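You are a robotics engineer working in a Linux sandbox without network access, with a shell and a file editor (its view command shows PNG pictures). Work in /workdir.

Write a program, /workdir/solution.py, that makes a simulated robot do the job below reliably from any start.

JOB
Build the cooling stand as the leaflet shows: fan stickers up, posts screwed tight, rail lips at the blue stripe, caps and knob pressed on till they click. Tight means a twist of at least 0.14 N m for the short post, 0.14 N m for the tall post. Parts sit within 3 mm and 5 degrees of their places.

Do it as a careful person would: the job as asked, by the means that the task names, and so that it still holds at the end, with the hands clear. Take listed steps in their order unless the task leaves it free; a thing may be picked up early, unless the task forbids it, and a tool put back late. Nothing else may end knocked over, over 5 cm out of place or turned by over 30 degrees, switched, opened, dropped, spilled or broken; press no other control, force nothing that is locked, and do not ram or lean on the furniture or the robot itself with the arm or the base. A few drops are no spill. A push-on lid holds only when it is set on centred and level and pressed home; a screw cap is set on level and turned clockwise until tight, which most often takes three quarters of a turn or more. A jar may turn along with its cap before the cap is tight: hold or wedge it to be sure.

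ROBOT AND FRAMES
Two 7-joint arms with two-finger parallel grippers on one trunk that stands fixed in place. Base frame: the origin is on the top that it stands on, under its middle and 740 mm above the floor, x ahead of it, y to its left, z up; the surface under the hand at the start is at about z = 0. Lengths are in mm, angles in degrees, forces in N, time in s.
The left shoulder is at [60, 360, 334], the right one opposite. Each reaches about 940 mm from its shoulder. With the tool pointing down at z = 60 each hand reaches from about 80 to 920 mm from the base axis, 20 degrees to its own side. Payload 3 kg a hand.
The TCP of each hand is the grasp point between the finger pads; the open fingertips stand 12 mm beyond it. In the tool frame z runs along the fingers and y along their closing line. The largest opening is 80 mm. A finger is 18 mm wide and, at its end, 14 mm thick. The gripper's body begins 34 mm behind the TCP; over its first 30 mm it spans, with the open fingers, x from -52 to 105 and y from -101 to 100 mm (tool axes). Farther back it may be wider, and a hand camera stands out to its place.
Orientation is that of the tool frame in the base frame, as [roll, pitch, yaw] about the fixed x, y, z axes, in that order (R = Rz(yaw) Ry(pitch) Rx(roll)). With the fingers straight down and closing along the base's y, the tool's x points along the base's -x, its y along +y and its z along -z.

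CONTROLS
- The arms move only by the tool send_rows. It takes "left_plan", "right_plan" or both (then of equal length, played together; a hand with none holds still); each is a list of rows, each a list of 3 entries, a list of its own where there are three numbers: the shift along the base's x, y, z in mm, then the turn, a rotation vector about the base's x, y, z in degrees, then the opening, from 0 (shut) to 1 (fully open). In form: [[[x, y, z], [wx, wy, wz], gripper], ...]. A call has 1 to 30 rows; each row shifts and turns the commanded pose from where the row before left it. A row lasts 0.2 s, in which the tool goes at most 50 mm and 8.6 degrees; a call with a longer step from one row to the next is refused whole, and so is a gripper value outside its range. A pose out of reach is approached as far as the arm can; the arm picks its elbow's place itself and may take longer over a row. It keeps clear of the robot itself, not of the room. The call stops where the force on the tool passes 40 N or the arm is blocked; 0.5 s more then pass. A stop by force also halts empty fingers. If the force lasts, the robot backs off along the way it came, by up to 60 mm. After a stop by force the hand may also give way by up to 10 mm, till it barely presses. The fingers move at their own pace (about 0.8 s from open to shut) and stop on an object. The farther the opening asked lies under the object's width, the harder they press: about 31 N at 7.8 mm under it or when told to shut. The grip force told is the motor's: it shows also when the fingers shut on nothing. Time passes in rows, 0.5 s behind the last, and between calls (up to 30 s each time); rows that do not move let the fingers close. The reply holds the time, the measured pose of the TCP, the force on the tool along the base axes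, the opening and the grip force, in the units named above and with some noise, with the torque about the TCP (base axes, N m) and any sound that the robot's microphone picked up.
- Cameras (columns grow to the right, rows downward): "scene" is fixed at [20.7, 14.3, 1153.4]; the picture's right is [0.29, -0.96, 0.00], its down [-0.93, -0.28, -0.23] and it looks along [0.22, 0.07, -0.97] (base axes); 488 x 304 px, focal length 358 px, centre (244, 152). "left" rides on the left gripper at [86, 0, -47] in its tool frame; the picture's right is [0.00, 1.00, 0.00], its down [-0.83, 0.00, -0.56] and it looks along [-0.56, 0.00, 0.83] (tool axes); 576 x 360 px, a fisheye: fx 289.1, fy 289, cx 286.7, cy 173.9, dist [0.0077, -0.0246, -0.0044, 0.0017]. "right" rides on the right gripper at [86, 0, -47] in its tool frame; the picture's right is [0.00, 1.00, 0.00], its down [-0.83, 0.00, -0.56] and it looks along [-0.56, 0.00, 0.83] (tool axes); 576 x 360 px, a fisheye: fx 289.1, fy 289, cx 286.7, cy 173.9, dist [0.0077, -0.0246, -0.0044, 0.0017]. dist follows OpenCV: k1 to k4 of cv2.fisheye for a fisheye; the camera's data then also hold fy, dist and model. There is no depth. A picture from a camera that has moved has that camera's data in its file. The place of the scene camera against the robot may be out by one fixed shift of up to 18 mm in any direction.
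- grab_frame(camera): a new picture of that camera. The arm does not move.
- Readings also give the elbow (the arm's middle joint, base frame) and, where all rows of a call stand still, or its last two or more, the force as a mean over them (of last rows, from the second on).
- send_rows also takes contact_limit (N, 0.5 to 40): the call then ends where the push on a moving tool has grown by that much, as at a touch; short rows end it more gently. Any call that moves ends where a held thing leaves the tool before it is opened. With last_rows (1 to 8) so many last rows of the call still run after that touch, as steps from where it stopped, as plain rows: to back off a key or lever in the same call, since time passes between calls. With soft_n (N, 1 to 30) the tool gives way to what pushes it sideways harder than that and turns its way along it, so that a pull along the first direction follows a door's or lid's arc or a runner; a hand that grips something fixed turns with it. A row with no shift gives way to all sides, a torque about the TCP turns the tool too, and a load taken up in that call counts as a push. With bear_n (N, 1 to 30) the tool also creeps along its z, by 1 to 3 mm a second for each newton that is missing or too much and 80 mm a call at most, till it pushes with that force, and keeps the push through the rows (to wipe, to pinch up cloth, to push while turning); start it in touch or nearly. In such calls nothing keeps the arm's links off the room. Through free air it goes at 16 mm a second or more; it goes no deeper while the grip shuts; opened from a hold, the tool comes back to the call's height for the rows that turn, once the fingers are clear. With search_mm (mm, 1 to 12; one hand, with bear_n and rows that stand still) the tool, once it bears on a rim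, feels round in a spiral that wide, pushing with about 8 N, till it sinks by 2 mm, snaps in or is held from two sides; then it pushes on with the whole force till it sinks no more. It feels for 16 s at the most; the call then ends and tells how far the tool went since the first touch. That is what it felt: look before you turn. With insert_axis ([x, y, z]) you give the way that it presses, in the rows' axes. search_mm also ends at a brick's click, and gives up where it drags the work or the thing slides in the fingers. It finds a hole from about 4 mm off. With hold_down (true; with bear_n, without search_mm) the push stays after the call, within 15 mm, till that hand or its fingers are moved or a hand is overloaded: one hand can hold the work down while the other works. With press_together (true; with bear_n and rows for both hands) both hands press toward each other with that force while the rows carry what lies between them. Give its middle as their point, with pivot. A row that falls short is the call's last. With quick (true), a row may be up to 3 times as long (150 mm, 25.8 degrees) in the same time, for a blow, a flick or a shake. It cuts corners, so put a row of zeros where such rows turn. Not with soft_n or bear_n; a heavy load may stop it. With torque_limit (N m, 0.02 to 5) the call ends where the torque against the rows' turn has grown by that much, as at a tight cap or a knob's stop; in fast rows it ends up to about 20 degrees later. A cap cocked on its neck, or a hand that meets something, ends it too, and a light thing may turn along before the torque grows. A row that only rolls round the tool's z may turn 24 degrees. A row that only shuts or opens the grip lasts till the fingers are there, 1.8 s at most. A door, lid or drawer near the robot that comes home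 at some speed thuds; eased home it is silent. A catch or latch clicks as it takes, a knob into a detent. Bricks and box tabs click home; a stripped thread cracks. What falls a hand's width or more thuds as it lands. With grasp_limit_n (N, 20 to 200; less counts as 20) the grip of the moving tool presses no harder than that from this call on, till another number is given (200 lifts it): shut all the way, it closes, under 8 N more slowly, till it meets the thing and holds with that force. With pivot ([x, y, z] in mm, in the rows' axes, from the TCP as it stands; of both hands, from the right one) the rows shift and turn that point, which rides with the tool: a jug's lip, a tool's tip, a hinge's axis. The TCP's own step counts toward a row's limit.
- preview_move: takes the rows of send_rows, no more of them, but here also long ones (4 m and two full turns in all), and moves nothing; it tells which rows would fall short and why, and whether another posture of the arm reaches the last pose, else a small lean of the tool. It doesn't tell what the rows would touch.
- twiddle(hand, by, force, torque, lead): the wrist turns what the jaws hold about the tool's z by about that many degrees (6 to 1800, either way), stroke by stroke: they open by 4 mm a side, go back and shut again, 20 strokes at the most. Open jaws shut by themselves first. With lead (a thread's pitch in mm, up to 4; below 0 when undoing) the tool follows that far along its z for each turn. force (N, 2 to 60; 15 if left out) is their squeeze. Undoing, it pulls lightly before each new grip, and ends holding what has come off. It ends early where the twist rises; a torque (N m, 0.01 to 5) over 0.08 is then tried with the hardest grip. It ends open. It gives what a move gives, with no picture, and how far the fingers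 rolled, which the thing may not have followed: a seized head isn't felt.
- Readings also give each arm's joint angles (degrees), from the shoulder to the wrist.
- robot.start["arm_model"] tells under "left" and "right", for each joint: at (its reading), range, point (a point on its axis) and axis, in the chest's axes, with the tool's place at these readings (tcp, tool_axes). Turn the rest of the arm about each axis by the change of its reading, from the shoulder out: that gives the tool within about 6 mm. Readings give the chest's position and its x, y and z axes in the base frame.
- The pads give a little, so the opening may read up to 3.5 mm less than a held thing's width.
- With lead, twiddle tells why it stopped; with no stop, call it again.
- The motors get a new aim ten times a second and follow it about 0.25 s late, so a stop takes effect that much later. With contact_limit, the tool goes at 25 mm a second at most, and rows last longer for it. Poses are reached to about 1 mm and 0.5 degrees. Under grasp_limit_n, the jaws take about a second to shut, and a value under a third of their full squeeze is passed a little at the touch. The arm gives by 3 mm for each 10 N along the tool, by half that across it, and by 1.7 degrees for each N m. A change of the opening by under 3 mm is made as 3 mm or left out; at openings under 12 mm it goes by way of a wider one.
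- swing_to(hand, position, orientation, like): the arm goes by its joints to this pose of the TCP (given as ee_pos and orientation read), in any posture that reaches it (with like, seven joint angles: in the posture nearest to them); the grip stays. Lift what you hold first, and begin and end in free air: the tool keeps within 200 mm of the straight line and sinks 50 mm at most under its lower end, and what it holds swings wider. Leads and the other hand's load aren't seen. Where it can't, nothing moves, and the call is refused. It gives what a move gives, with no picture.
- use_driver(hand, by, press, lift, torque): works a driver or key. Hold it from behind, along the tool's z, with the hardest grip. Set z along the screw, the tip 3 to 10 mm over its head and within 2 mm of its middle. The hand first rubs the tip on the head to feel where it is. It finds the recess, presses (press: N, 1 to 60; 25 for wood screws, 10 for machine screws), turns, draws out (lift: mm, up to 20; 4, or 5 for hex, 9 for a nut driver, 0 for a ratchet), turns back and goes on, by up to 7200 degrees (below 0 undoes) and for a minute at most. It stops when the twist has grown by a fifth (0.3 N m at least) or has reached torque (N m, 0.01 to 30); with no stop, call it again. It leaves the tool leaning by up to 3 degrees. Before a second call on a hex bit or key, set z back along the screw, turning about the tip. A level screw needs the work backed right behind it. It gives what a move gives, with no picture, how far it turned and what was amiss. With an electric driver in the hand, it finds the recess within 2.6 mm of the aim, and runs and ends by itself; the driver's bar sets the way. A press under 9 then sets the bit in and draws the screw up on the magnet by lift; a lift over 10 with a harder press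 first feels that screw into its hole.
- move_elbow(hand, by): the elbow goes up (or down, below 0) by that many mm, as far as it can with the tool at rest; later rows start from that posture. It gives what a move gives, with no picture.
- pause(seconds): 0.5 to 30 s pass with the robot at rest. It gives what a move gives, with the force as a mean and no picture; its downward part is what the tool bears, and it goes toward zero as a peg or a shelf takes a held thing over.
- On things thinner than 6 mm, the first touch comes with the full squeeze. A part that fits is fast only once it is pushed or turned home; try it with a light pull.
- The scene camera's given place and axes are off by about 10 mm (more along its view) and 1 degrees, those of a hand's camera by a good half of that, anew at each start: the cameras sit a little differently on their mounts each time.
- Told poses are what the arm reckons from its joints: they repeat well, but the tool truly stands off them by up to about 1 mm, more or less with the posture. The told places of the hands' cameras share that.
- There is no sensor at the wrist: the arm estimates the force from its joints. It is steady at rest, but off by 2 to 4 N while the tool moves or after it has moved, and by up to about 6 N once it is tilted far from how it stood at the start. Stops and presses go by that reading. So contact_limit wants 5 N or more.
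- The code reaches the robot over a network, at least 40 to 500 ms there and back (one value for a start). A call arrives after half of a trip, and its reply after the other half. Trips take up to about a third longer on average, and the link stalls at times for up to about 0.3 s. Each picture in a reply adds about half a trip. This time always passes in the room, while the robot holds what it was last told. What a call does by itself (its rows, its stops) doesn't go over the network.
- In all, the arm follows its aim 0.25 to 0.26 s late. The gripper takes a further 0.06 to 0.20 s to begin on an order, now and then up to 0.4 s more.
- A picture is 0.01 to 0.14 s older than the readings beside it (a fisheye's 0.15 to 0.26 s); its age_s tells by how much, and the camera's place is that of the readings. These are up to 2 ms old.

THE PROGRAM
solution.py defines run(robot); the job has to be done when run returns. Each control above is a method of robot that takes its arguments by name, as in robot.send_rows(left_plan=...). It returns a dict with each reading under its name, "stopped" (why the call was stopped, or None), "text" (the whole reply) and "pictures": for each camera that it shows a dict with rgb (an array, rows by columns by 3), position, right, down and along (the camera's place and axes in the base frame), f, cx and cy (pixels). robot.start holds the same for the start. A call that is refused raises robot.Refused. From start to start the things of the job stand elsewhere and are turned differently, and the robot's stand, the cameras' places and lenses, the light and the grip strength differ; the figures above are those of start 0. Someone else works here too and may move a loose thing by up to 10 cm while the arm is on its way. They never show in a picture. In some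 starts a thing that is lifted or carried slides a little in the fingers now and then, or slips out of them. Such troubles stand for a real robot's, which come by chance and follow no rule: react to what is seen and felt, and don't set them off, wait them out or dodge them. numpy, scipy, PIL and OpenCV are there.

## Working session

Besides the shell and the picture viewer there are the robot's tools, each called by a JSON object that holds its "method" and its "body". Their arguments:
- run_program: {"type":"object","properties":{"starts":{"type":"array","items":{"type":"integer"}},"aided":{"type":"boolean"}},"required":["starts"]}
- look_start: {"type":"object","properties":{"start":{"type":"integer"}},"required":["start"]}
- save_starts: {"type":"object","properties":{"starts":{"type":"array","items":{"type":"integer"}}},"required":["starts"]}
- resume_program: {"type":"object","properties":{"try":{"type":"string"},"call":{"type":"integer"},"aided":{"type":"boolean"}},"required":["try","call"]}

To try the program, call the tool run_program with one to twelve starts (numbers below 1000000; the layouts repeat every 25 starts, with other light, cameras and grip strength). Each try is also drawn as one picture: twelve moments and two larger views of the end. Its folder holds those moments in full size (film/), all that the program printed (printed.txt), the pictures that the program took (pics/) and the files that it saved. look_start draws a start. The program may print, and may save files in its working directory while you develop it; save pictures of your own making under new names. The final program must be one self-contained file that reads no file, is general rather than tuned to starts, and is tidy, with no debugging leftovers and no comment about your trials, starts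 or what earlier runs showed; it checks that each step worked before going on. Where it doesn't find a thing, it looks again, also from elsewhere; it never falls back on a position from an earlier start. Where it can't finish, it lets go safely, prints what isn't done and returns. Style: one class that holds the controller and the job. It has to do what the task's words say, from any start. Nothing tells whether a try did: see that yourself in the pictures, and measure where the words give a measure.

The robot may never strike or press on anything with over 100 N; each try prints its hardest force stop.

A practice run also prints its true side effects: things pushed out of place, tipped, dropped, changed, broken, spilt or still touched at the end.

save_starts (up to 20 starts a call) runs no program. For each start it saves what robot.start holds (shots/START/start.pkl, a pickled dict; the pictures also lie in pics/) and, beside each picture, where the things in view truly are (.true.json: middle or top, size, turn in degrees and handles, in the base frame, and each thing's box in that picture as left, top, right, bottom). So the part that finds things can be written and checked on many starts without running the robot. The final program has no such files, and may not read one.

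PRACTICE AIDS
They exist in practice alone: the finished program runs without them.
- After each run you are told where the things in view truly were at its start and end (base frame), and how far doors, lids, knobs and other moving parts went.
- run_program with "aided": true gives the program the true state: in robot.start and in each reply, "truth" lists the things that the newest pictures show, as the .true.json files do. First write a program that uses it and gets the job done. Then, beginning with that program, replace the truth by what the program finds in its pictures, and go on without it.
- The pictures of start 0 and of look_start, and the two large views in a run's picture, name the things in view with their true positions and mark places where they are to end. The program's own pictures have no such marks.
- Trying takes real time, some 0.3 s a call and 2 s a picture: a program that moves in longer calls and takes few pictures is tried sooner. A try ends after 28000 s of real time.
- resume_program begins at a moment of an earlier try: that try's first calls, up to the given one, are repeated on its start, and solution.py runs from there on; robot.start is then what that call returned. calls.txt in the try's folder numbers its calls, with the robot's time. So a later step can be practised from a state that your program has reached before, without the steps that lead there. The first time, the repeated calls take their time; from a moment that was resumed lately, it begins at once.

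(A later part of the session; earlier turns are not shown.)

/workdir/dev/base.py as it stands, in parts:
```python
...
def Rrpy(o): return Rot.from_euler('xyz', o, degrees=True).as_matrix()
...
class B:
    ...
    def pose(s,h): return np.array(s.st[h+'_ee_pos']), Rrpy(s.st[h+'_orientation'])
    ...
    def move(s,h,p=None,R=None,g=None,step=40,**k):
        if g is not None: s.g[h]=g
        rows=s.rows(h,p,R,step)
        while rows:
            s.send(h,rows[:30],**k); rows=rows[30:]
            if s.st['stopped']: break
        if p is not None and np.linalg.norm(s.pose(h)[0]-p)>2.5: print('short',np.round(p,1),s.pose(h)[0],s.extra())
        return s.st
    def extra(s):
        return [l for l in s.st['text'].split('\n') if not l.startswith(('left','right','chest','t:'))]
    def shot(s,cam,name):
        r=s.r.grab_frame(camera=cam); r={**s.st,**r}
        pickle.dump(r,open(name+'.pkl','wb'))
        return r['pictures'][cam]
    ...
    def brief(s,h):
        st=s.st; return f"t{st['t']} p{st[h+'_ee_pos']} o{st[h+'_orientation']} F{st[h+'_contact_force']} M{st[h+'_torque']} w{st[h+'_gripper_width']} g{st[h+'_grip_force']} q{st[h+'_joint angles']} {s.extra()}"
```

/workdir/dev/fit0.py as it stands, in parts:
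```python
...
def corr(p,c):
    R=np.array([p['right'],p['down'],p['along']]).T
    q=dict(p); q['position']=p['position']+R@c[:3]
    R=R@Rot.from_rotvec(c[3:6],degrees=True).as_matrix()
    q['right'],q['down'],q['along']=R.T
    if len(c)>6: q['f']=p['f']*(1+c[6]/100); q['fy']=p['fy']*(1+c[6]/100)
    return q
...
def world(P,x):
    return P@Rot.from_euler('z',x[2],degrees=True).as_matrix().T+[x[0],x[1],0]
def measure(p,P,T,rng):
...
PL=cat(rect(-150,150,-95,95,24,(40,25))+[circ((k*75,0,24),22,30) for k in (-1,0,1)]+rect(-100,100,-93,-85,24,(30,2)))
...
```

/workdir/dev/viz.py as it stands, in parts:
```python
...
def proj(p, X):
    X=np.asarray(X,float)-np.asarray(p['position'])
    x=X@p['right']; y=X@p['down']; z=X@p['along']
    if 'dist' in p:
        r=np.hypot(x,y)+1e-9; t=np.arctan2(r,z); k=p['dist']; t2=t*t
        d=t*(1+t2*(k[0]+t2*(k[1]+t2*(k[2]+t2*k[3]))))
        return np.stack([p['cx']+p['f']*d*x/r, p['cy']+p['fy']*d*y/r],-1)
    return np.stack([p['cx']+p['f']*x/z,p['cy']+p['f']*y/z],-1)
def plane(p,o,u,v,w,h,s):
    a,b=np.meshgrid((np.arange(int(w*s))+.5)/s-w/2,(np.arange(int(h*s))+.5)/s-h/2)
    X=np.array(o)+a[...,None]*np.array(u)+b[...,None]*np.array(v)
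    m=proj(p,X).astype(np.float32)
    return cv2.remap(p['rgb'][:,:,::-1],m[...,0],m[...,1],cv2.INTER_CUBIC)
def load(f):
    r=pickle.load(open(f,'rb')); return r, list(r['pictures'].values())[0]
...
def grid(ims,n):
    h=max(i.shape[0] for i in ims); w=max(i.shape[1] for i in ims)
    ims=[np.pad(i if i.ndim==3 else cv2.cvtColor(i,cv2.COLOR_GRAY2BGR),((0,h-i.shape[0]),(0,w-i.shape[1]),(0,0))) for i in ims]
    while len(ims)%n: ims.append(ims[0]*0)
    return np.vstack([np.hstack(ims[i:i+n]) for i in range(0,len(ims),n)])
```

View /workdir/m.png

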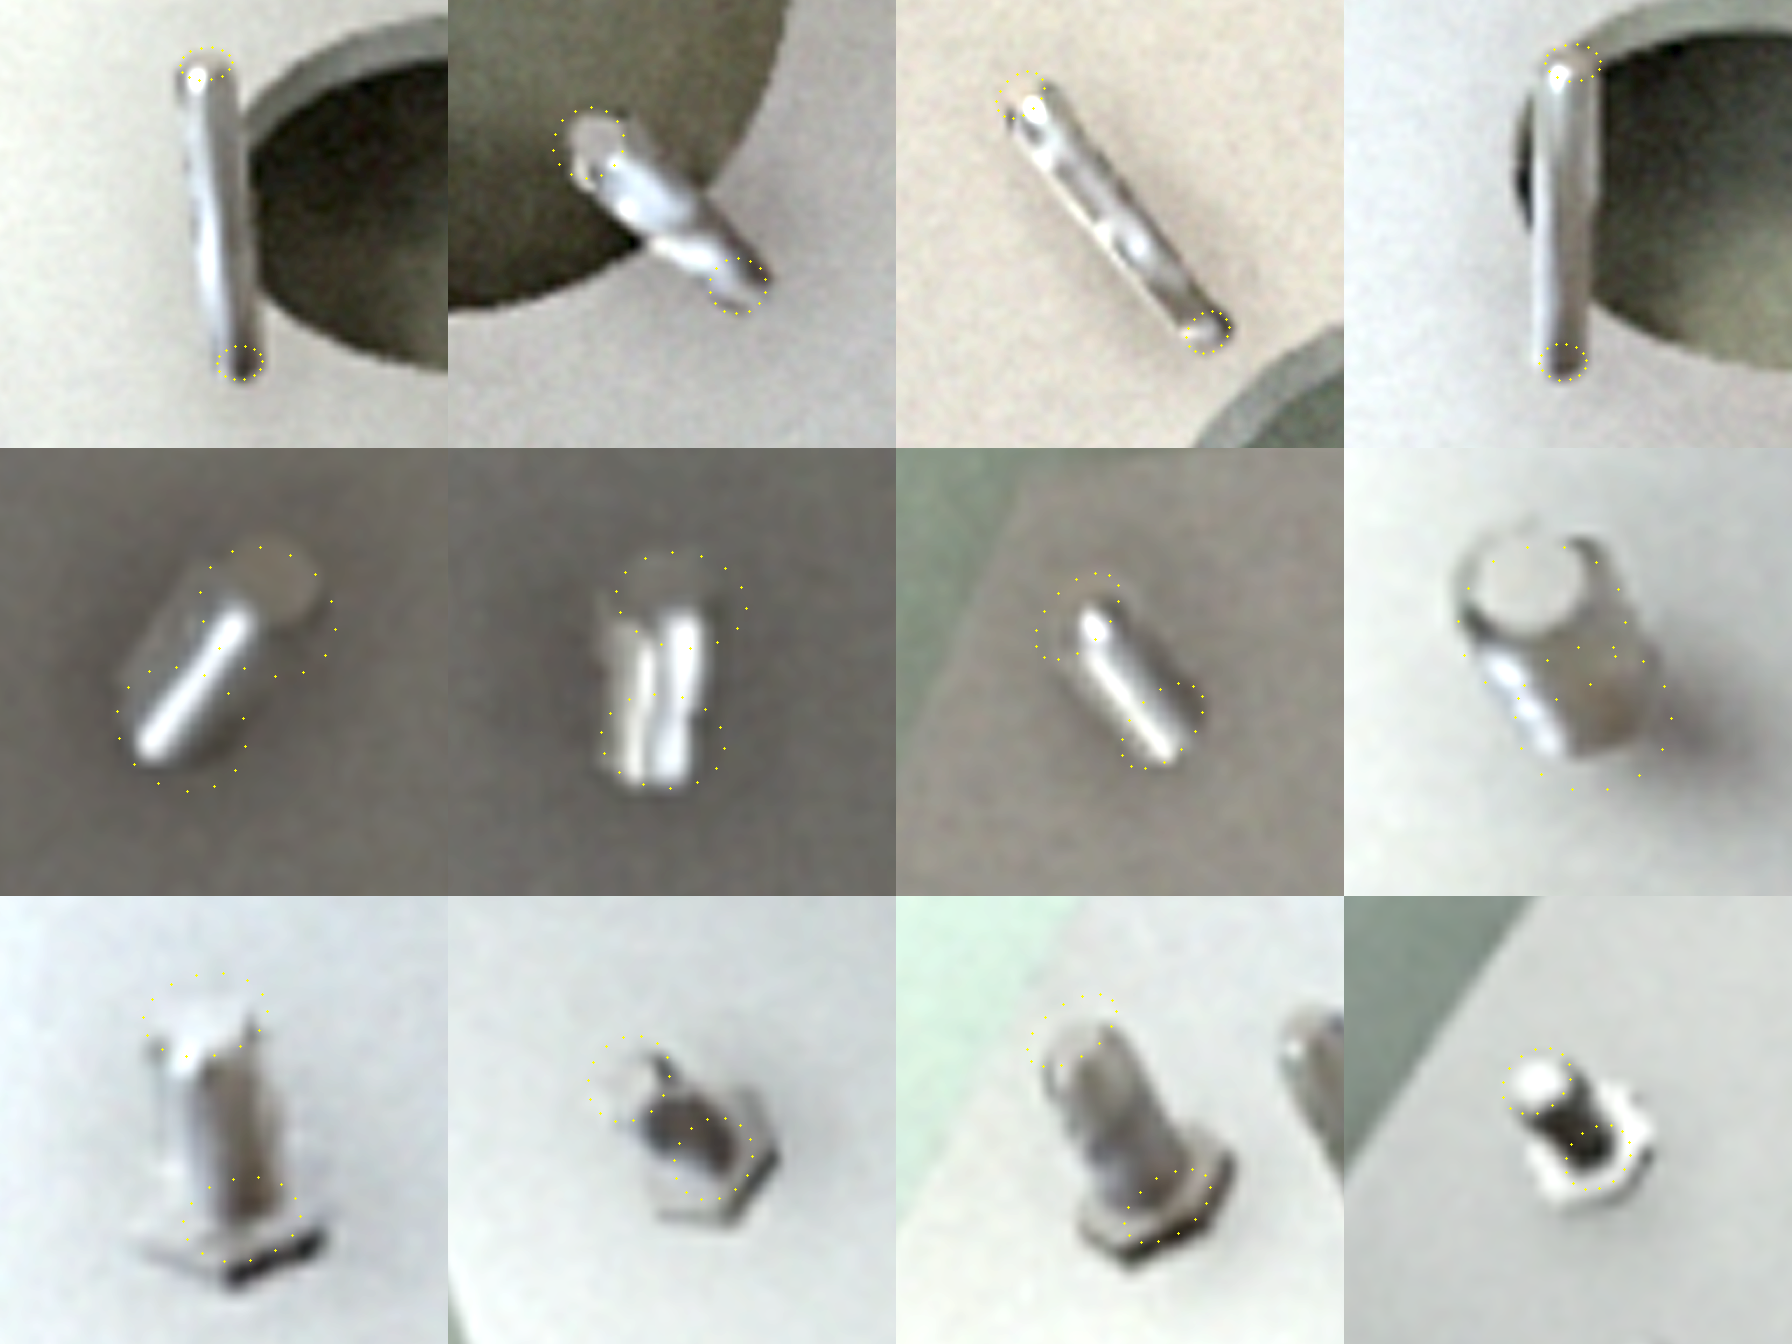

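```bash
cd /workdir && cat > dev/t3.py <<'E'
from fit0 import *
def calib(pics):
    x=np.r_[222,151,-176, np.zeros(6)]
    for it,rng in enumerate((12,12,8,6,4,3,2,2)):
        P,T=PL; Rw=Rot.from_euler('z',x[2],degrees=True).as_matrix()
        M=[measure(corr(p,x[3:9]),world(P,x),T@Rw.T,rng) for p in pics]
        o=least_squares(lambda x:np.concatenate([((proj(corr(p,x[3:9]),world(P,x))-u)*n).sum(1)[ok] for p,(u,n,ok) in zip(pics,M)]),x,loss='cauchy',f_scale=rng/6); x=o.x
    print(np.round(x,2),np.median(abs(o.fun))); return x
L=lambda n:load(f'/workdir/runs/006_start0/{n}.pkl')[1]
xl=calib([L(f'l{k}') for k in range(5)]+[load(f'/workdir/runs/005_start0/top{k}.pkl')[1] for k in (9,10)])
xr=calib([L(f'r{k}') for k in list(range(10))+[21,22]])
pickle.dump((xl,xr),open('x_lr.pkl','wb'))
ims=[]
for n,c,yaw in [('l6',(361,360,20),-89),('l7',(241,335,15),141),('l8',(241,335,15),141),('l9',(449+15.6,407-127,14),-83),('l10',(449+13.4,407-109,14),-83),('l10',(449+13.4,407-109,28),-83),
   ('r13',(294,-68,12.5),64),('r15',(393,-242,12.5),-56),('r17',(481+13.4,-146+127.3,14),-96),('r17',(407,40,16),0),('r20',(235,-114,13),0),('r12',(294-25.5*.438,-68-25.5*.899,12.5),None)]:
    p=corr(L(n),(xl if n[0]=='l' else xr)[3:9])
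    if yaw is None: u=np.array([.899,-.438,0]); v=np.array([0,0,-1.])
    else:
        R=Rot.from_euler('z',yaw,degrees=True).as_matrix(); u,v=R[:,0],-R[:,1]
    im=plane(p,c,u,v,80,70,5.5); im=(255*np.clip(im/np.percentile(im,99.5),0,1)**.7).astype(np.uint8)
    for k in range(-40,41,5):
        for j in range(-35,36,5): cv2.circle(im,(int((k+40)*5.5),int((j+35)*5.5)),2 if k==j==0 else 1,(0,0,255) if k%10==0 and j%10==0 else (0,255,255),-1)
    ims.append(im)
cv2.imwrite('/workdir/m.png',grid(ims,4))
E
cd dev; python3 t3.py
```

```text
[ 221.99  150.06 -176.52   -1.84   -0.34   -9.94   -0.09    0.65   -0.22] 0.2369009047954969
[ 222.69  150.71 -176.32    5.25   -4.36    0.     -0.1     0.31   -0.32] 0.3466234911588717
```

View /workdir/m.png

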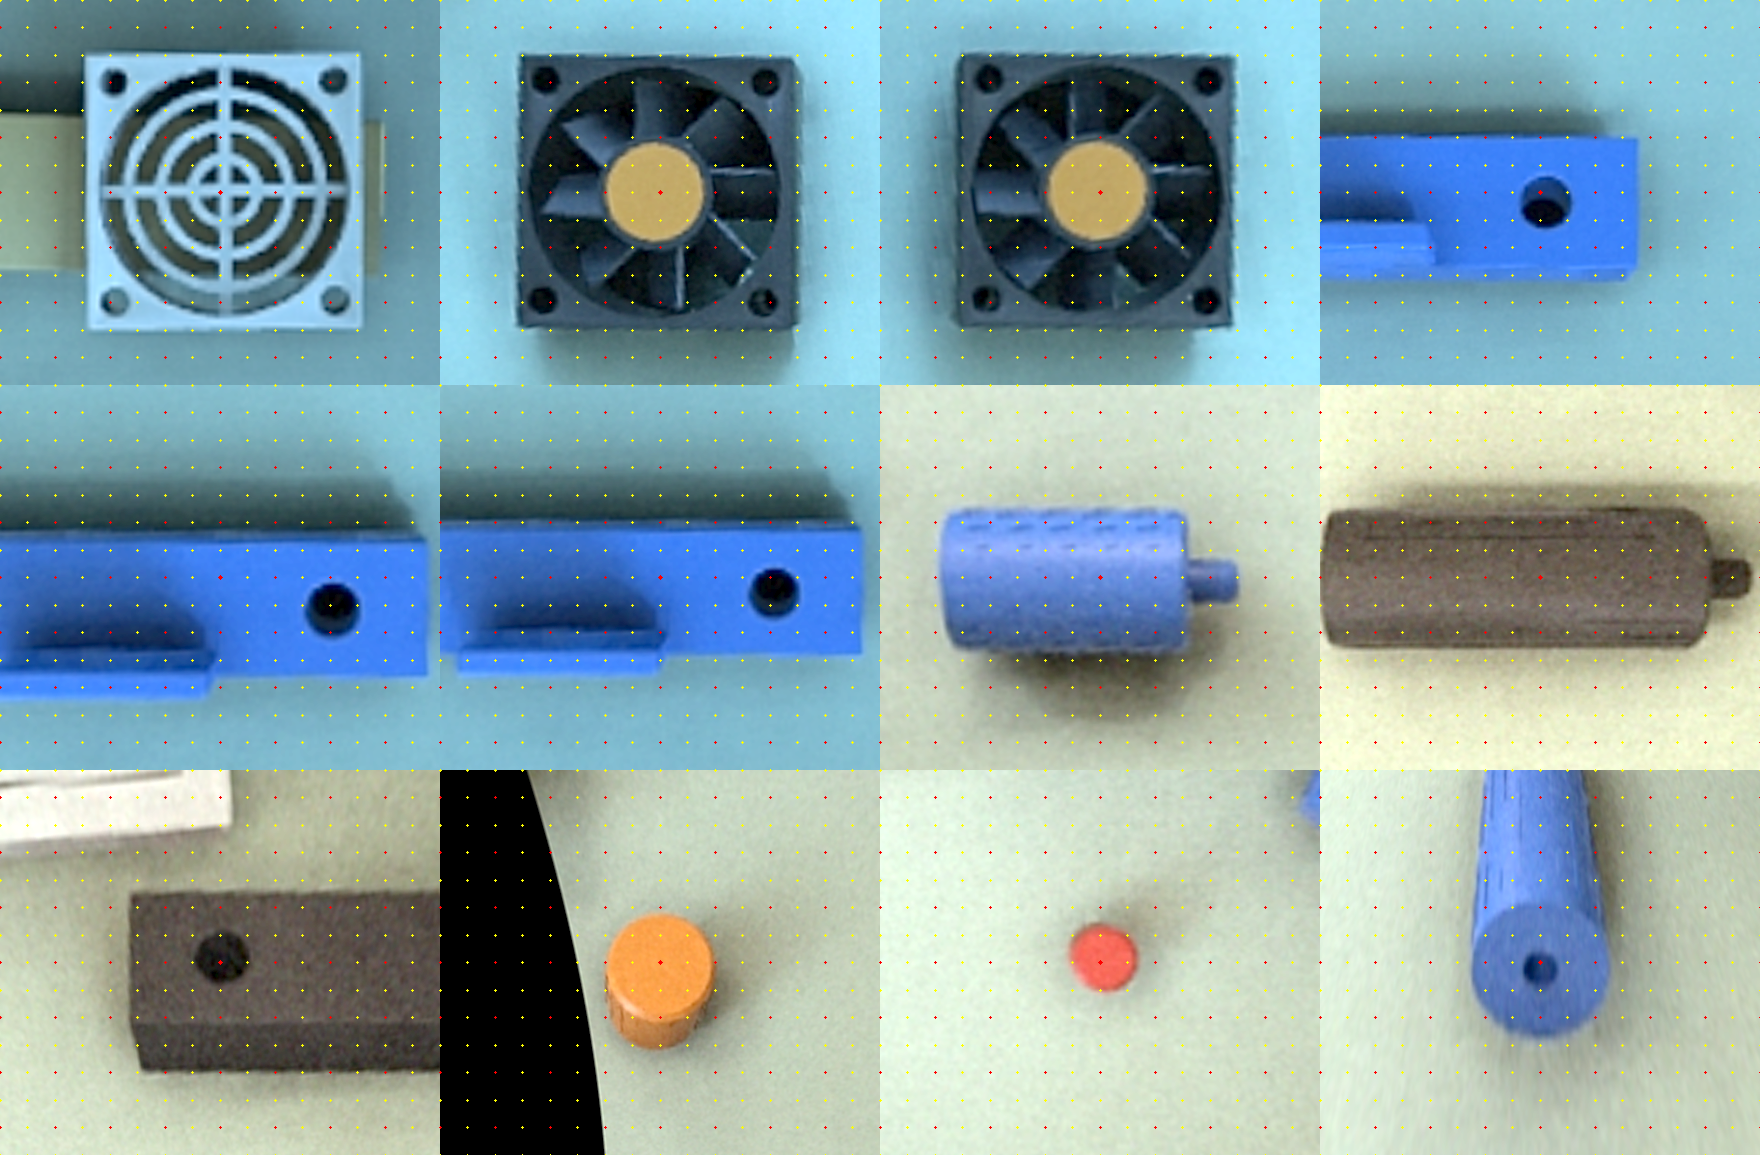

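```bash
cd /workdir
cat > dev/kin.py <<'E'
import numpy as np
from scipy.spatial.transform import Rotation
def turn(axis, deg):
    a=np.radians(np.asarray(deg,float)); c,s=np.cos(a),np.sin(a)
    R=np.zeros(a.shape+(3,3)); i='xyz'.index(axis); j,k=(i+1)%3,(i+2)%3
    R[...,i,i]=1; R[...,j,j]=R[...,k,k]=c; R[...,k,j]=s; R[...,j,k]=-s
    return R
SH=np.array([60.,-360,334])
TWIST=[0,-90,90,90,-90,90,90]
OFFS=np.array([[0,0,0],[0,0,0],[0,-316,0],[82.5,0,0],[-82.5,384,0],[0,0,0],[88,0,0]])
SIGN=np.array([1,1,1,-1,1,-1,1]); ZERO=np.array([0,0,0,0,0,180,45])
FL=turn('z',135); MIR=np.array([1,-1,1.])
LIM=np.array([[-164.0, 164.0], [-99.0, 99.0], [-164.0, 164.0], [6.0, 174.0], [-164.0, 164.0], [-33.0, 179.0], [-209.0, 119.0]])
def link(i,a): return turn('x',TWIST[i])@turn('z',a)
def frames(h,q):
    a=np.asarray(q)*SIGN+ZERO; R=np.eye(3); p=SH+np.zeros(a.shape[:-1]+(3,)); out=[]
    for i in range(7):
        p=p+R@OFFS[i]; R=R@link(i,a[...,i]); out.append((p,R))
    out.append((p+R[...,2]*207,R@FL))
    if h=='left': out=[(p*MIR,R*MIR[:,None]) for p,R in out]; out[-1]=(out[-1][0],out[-1][1]*MIR)
    return out
def ik(h,p,R,q7):
    if h=='left': p,R=p*MIR,R*MIR*MIR[:,None]
    T=lambda M:np.swapaxes(M,-1,-2)
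    a7=np.tile(q7+45,2); side=np.repeat([1,-1],len(q7))
    R6=R@FL.T@T(link(6,a7)); v=p-207*R[:,2]-R6@OFFS[6]-SH
    up,fore=np.hypot(316,82.5),np.hypot(384,82.5)
    with np.errstate(invalid='ignore'):
        a4=np.degrees(np.arccos((up**2+fore**2-(v*v).sum(1))/(2*up*fore))+np.arctan2(316,82.5)+np.arctan2(384,82.5))-360
        v4=np.array([82.5,0,316])@link(3,a4)+OFFS[4]
        v6=np.einsum('ni,nij->nj',v,R6)
        a6=np.degrees(np.arctan2(v6[:,0],v6[:,1])+side*np.arccos(v4[:,1]/np.hypot(v6[:,0],v6[:,1])))%360
    R5=R6@T(link(5,a6)); v5=np.einsum('ni,nij->nj',v,R5)*np.sign(v4[:,:1])
    a5=np.degrees(np.arctan2(-v5[:,1],v5[:,0]))
    R3=R5@T(link(3,a4)@link(4,a5)); out=[]
    for s in (1,-1):
        a1,a2,a3=np.degrees([np.arctan2(s*R3[:,1,2],s*R3[:,0,2]),s*np.arccos(np.clip(R3[:,2,2],-1,1)),np.arctan2(s*R3[:,2,1],-s*R3[:,2,0])])
        out.append((np.stack([a1,a2,a3,a4,a5,a6,a7],1)-ZERO)*SIGN)
    q=np.vstack(out)
    return q[((q>LIM[:,0])&(q<LIM[:,1])).all(1)]
E
python3 - <<'E'
import sys; sys.path.insert(0,'dev')
from viz import *; from kin import *; from base import Rrpy
np.set_printoptions(suppress=True,precision=2,linewidth=160)
for n in 'r0 r5 r13 r18 r21 l0 l1 l6 l10'.split():
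    r,p=load(f'runs/006_start0/{n}.pkl'); h='left' if n[0]=='l' else 'right'
    q=np.array(r[h+'_joint angles']); P,R=frames(h,q)[-1]
    s=ik(h,P,R,q[6:7]); 
    print(n,P-r[h+'_ee_pos'],Rotation.from_matrix(R@Rrpy(r[h+'_orientation']).T).as_rotvec(degrees=True),len(s),abs(s-q).max(1).min())
E
```

```text
r0 [0.63 0.15 0.21] [ 0.02 -0.01 -0.06] 2 7.815970093361102e-14
r5 [-0.34 -0.22 -0.14] [0.01 0.06 0.02] 2 2.842170943040401e-14
r13 [-0.07 -0.34 -0.37] [-0.   -0.   -0.06] 1 1.3855583347321954e-13
r18 [ 0.29 -0.18  0.29] [-0.03 -0.05 -0.06] 4 5.684341886080802e-14
r21 [-0.08  0.33  0.43] [ 0.07 -0.04  0.07] 2 4.263256414560601e-14
l0 [ 0.12  0.41 -0.22] [ 0.09 -0.04  0.04] 2 6.039613253960852e-14
l1 [0.33 0.01 0.13] [-0.03 -0.03 -0.05] 1 4.263256414560601e-14
l6 [-0.13 -0.06 -0.12] [-0.02  0.06  0.02] 2 5.684341886080802e-14
l10 [-0.26  0.02 -0.13] [-0.08  0.01  0.07] 2 2.842170943040401e-14
```

```bash
cd /workdir && cat dev/base.py dev/kin.py > solution.py; cat >> solution.py <<'E'
def swing(b,h,p,R):
    q=ik(h,np.array(p,float),R,np.arange(-208,118,.5))
    m=np.minimum(q-LIM[:,0],LIM[:,1]-q)
    c=(q[:,2]/40)**2+(np.clip(25-m,0,99)**2).sum(1)/200+(q[:,0]/150)**2
    q=q[c.argmin()]; t=b.st['t']; q0=np.array(b.st[h+'_joint angles'])
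    try:
        b.st=b.r.swing_to(hand=h,position=list(map(float,p)),orientation=Rot.from_matrix(R).as_euler('xyz',degrees=True).tolist(),like=q.tolist())
    except b.r.Refused as e:
        print('REFUSED',p,e); return False
    b.cmd[h]=(np.array(p,float),R)
    print(h,'swing',np.round(q).tolist(),'dq',round(abs(q-q0).max()),'dt',round(b.st['t']-t,1),'qerr',np.round(abs(q-b.st[h+'_joint angles']).max(),1),'perr',np.round(b.pose(h)[0]-p,1),b.extra())
    return True
def run(robot):
    b=B(robot)
    swing(b,'right',[400,-150,330],T(90,-56))
    k=0
    for yaw in (0,-90,-180,90):
        swing(b,'left',[400,140,230],T(yaw)); b.shot('right',f'h{k}'); k+=1
    b.move('left',g=.3); b.shot('right',f'h{k}'); k+=1; b.shot('left','fing24')
    b.move('left',g=0); b.shot('left','fing0'); print(b.brief('left'))
    b.move('left',g=.3)
    swing(b,'left',[400,400,300],T(0))
    swing(b,'right',[450,-300,300],T(0))
    h='right'; b.move(h,g=.35)
    for yaw,tilt in ((0,0),(0,-20),(0,-30),(0,-45),(180,45),(180,60),(180,70)):
        if yaw==180: yaw=170
        if not swing(b,h,[620,-330,130],T(yaw,tilt)): continue
        b.move(h,[620,-330,75 if tilt else 30])
        b.move(h,[620,-330,0],step=5,contact_limit=7)
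        print(yaw,tilt,b.brief(h))
        b.move(h,[620,-330,130])
E
```

```text
(no output)
```

{"method": "run_program", "body": {"starts": [0]}}

```text
start 0: the program ran to its end; ended at 94 s after 46 calls; force stops 1, the hardest at 40 N; side effects: none; picture: runs/007_start0/film.png
truly, at the start (base frame, mm): cooler plate middle [222.0, 151.0, 27.0], turned -176.0 degrees; small fan middle [241.0, 335.0, 8.0], turned 141.0 degrees; fan guard middle [361.0, 360.0, 16.0], turned -89.0 degrees; small fan middle [281.0, 421.0, 8.0], turned 124.0 degrees; fan guard middle [362.0, 445.0, 16.0], turned -95.0 degrees; small fan middle [359.0, 669.0, 8.0], turned -126.0 degrees; fan guard middle [360.0, 532.0, 16.0], turned -82.0 degrees; lipped rail middle [449.0, 407.0, 14.0], turned -83.0 degrees; plain rail middle [481.0, -146.0, 7.0], turned -96.0 degrees; pin cap middle [279.0, -228.0, 7.0], turned -35.0 degrees; short post middle [400.0, -71.0, 13.0], turned -160.0 degrees; short post middle [294.0, -68.0, 13.0], turned 64.0 degrees; tall post middle [393.0, -242.0, 13.0], turned -56.0 degrees; tall post middle [340.0, -363.0, 13.0], turned -84.0 degrees; speed knob middle [407.0, 40.0, 8.0], turned 162.0 degrees; leaflet middle [633.0, 182.0, 133.0], turned -92.0 degrees
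truly, at the end (base frame, mm): cooler plate middle [222.0, 151.0, 27.0], turned -176.0 degrees; small fan middle [241.0, 335.0, 8.0], turned 141.0 degrees; fan guard middle [361.0, 360.0, 16.0], turned -89.0 degrees; small fan middle [281.0, 421.0, 8.0], turned 124.0 degrees; fan guard middle [362.0, 445.0, 16.0], turned -95.0 degrees; small fan middle [359.0, 669.0, 8.0], turned -126.0 degrees; fan guard middle [360.0, 532.0, 16.0], turned -82.0 degrees; lipped rail middle [449.0, 407.0, 14.0], turned -83.0 degrees; plain rail middle [481.0, -146.0, 7.0], turned -96.0 degrees; pin cap middle [170.0, -33.0, 7.0], turned 117.0 degrees; pin cap middle [157.0, -84.0, 7.0], turned -49.0 degrees; pin cap middle [235.0, -114.0, 7.0], turned 127.0 degrees; pin cap middle [192.0, -67.0, 7.0], turned -108.0 degrees; short post middle [400.0, -71.0, 13.0], turned -160.0 degrees; short post middle [294.0, -68.0, 13.0], turned 64.0 degrees; tall post middle [393.0, -242.0, 13.0], turned -56.0 degrees
line, as far along as the tool got
short [ 620 -330    0] [ 620.4 -330.3   15.2] ['stops so far: 1, the hardest at 40 N', "stopped in row 14 (right hand): the force on the tool changed by as much as was asked; the commanded pose now lies on the row's line, as far along as the tool got"]
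170 45 t79.2 p[620.4, -330.3, 15.2] o[-179.9, -44.8, -10.2] F[2.8, 1.5, 1.7] M[-0.17, 0.55, 0.16] w28.0 g0.0 q[-7.5, 35.5, 9.6, 123.1, -153.2, 25.6, -21.0] ['stops so far: 1, the hardest at 40 N', "stopped in row 14 (right hand): the force on the tool changed by as much as was asked; the commanded pose now lies on the row's line, as far along as the tool got"]
right swing [-5.0, 18.0, 9.0, 135.0, -156.0, 35.0, -16.0] dq 21 dt 1.3 qerr 1.0 perr [0.3 0.6 0.1] ['stops so far: 1, the hardest at 40 N']
STOP stopped in row 12 (right hand): the force on the tool changed by as much as was asked; the commanded pose now lies on the row's line, as far along as the tool got
short [ 620 -330    0] [ 619.2 -330.4   22.3] ['stops so far: 1, the hardest at 40 N', "stopped in row 12 (right hand): the force on the tool changed by as much as was asked; the commanded pose now lies on the row's line, as far along as the tool got"]
170 60 t86.0 p[619.2, -330.4, 22.3] o[-179.9, -59.6, -10.1] F[0.5, 2.1, 1.8] M[-0.42, 0.6, -0.05] w28.0 g0.0 q[-5.1, 34.4, 9.8, 130.9, -160.6, 46.6, -11.7] ['stops so far: 1, the hardest at 40 N', "stopped in row 12 (right hand): the force on the tool changed by as much as was asked; the commanded pose now lies on the row's line, as far along as the tool got"]
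right swing [9.0, 18.0, -2.0, 140.0, -159.0, 49.0, -8.0] dq 14 dt 1.3 qerr 0.2 perr [-0.3 -0.2 -0.3] ['stops so far: 1, the hardest at 40 N']
STOP stopped in row 10 (right hand): the force on the tool changed by as much as was asked; the commanded pose now lies on the row's line, as far along as the tool got
short [ 620 -330    0] [ 619.5 -330.3   33.1] ['stops so far: 1, the hardest at 40 N', "stopped in row 10 (right hand): the force on the tool changed by as much as was asked; the commanded pose now lies on the row's line, as far along as the tool got"]
170 70 t92.2 p[619.5, -330.3, 33.1] o[180.0, -69.6, -10.2] F[1.2, 3.3, 1.9] M[-0.29, 0.69, -0.01] w28.0 g0.0 q[9.1, 34.3, -1.4, 134.5, -160.4, 58.8, -3.2] ['stops so far: 1, the hardest at 40 N', "stopped in row 10 (right hand): the force on the tool changed by as much as was asked; the commanded pose now lies on the row's line, as far along as the tool got"]
```

```bash
cd /workdir && grep -v '^short' runs/007_start0/printed.txt | cut -c1-190 | head -28; python3 - <<'E'
import sys; sys.path.insert(0,'dev')
from fit0 import *
xl,xr=pickle.load(open('dev/x_lr.pkl','rb'))
ims=[]
for k in range(5):
    r,p=load(f'runs/007_start0/h{k}.pkl'); p=corr(p,xr[3:9])
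    c=np.array(r['left_ee_pos'])
    im=plane(p,c+[0,0,80],[1,0,0],[0,0,-1],280,220,2.1); im=(255*np.clip(im/np.percentile(im,99.5),0,1)**.7).astype(np.uint8)
    for a in range(-140,141,20):
        for j in range(-20,191,20): cv2.circle(im,(int((a+140)*2.1),int((190-j)*2.1)),3 if a==j==0 else 1,(0,0,255) if a%100==0 or j%100==0 else (0,255,255),-1)
    ims.append(im)
ims.append(np.vstack([load(f'runs/007_start0/{n}.pkl')[1]['rgb'][130:,:,::-1] for n in ('fing24','fing0')]))
cv2.imwrite('m.png',grid(ims,3))
E
```

```text
right swing [9.0, -30.0, 4.0, 157.0, 69.0, 62.0, -118.0] dq 144 dt 4.2 qerr 1.2 perr [-0.3 -0.2  0.3] []
left swing [32.0, -16.0, 1.0, 152.0, 1.0, 43.0, 32.0] dq 43 dt 2.0 qerr 1.4 perr [-0.2 -0.4 -0.3] []
left swing [32.0, -16.0, 1.0, 152.0, 1.0, 43.0, -58.0] dq 90 dt 3.1 qerr 1.5 perr [-0.2 -0.4 -0.4] []
left swing [32.0, -16.0, 1.0, 152.0, 1.0, 43.0, -148.0] dq 91 dt 3.2 qerr 2.6 perr [-0.3 -0.2  0.1] []
left swing [-14.0, -23.0, 48.0, 152.0, 23.0, 46.0, 106.0] dq 252 dt 7.0 qerr 1.0 perr [ 0.1 -0.2  0.2] []
t22.9 p[400.0, 139.7, 230.2] o[-180.0, 0.1, -90.1] F[-0.9, 0.6, -0.3] M[-0.05, -0.21, -0.08] w0.0 g21.5 q[-12.8, -22.3, 47.2, 151.6, 22.5, 46.3, 106.1] []
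left swing [-6.0, -35.0, -0.0, 157.0, -0.0, 58.0, -6.0] dq 113 dt 3.5 qerr 0.4 perr [ 0.1 -0.3  0.1] []
right swing [8.0, -25.0, 1.0, 149.0, 0.0, 56.0, 8.0] dq 127 dt 3.8 qerr 0.9 perr [ 0.2  0.3 -0.6] []
right swing [3.0, 20.0, -0.0, 125.0, 0.0, 35.0, 3.0] dq 44 dt 2.1 qerr 0.8 perr [ 0.5 -0.1 -0.7] []
STOP stopped in row 6 (right hand): the force on the tool changed by as much as was asked; the commanded pose now lies on the row's line, as far along as the tool got
0 0 t38.1 p[620.3, -330.0, 12.5] o[-180.0, -0.1, 179.9] F[-0.1, 0.8, 2.4] M[-0.19, 0.0, 0.09] w28.0 g0.2 q[3.7, 35.5, -0.6, 122.0, 0.9, 22.6, 2.6] ["stopped in row 6 (right hand): the force 
right swing [2.0, 18.0, 0.0, 138.0, -9.0, 5.0, 10.0] dq 31 dt 1.6 qerr 1.7 perr [-0.2  0.2 -0.3] []
STOP stopped in row 14 (right hand): the force on the tool passed its limit at 40 N (the readings are from after the stop); the commanded pose is now the measured one
0 -20 t45.4 p[619.3, -330.0, 14.8] o[-180.0, 19.8, -179.9] F[0.9, 1.2, 1.3] M[-0.28, 0.2, -0.02] w28.0 g0.1 q[5.7, 36.1, -3.6, 132.8, -7.1, -8.7, 10.3] ['stops so far: 1, the hardest at 40 N
right swing [-8.0, 21.0, 1.0, 129.0, -93.0, -3.0, 86.0] dq 86 dt 2.9 qerr 1.6 perr [ 0.1  0.1 -0.3] ['stops so far: 1, the hardest at 40 N']
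STOP stopped in row 14 (right hand): the force on the tool changed by as much as was asked; the commanded pose now lies on the row's line, as far along as the tool got
0 -30 t53.9 p[619.5, -329.7, 15.3] o[-179.9, 30.1, -180.0] F[1.9, 1.8, 0.8] M[-0.09, 0.17, -0.13] w28.0 g0.4 q[-39.1, 44.8, 34.2, 120.5, -125.7, 17.1, 103.7] ['stops so far: 1, the hardest a
right swing [63.0, 34.0, -53.0, 128.0, 148.0, 16.0, -120.0] dq 245 dt 6.5 qerr 3.1 perr [-0.4  0.5  0.2] ['stops so far: 1, the hardest at 40 N']
STOP stopped in row 10 (right hand): the force on the tool changed by as much as was asked; the commanded pose now lies on the row's line, as far along as the tool got
0 -45 t65.5 p[619.8, -330.2, 32.2] o[-179.9, 44.5, -179.6] F[2.2, 3.6, -0.3] M[-0.39, 0.41, -0.15] w28.0 g0.0 q[60.8, 51.2, -48.8, 125.1, 156.6, 26.6, -117.2] ['stops so far: 1, the hardest 
right swing [-6.0, 19.0, 7.0, 128.0, -142.0, 14.0, -31.0] dq 289 dt 7.6 qerr 1.4 perr [ 0.1  0.4 -0.3] ['stops so far: 1, the hardest at 40 N']
STOP stopped in row 14 (right hand): the force on the tool changed by as much as was asked; the commanded pose now lies on the row's line, as far along as the tool got
170 45 t79.2 p[620.4, -330.3, 15.2] o[-179.9, -44.8, -10.2] F[2.8, 1.5, 1.7] M[-0.17, 0.55, 0.16] w28.0 g0.0 q[-7.5, 35.5, 9.6, 123.1, -153.2, 25.6, -21.0] ['stops so far: 1, the hardest at 
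right swing [-5.0, 18.0, 9.0, 135.0, -156.0, 35.0, -16.0] dq 21 dt 1.3 qerr 1.0 perr [0.3 0.6 0.1] ['stops so far: 1, the hardest at 40 N']
STOP stopped in row 12 (right hand): the force on the tool changed by as much as was asked; the commanded pose now lies on the row's line, as far along as the tool got
170 60 t86.0 p[619.2, -330.4, 22.3] o[-179.9, -59.6, -10.1] F[0.5, 2.1, 1.8] M[-0.42, 0.6, -0.05] w28.0 g0.0 q[-5.1, 34.4, 9.8, 130.9, -160.6, 46.6, -11.7] ['stops so far: 1, the hardest at 
right swing [9.0, 18.0, -2.0, 140.0, -159.0, 49.0, -8.0] dq 14 dt 1.3 qerr 0.2 perr [-0.3 -0.2 -0.3] ['stops so far: 1, the hardest at 40 N']
STOP stopped in row 10 (right hand): the force on the tool changed by as much as was asked; the commanded pose now lies on the row's line, as far along as the tool got
```

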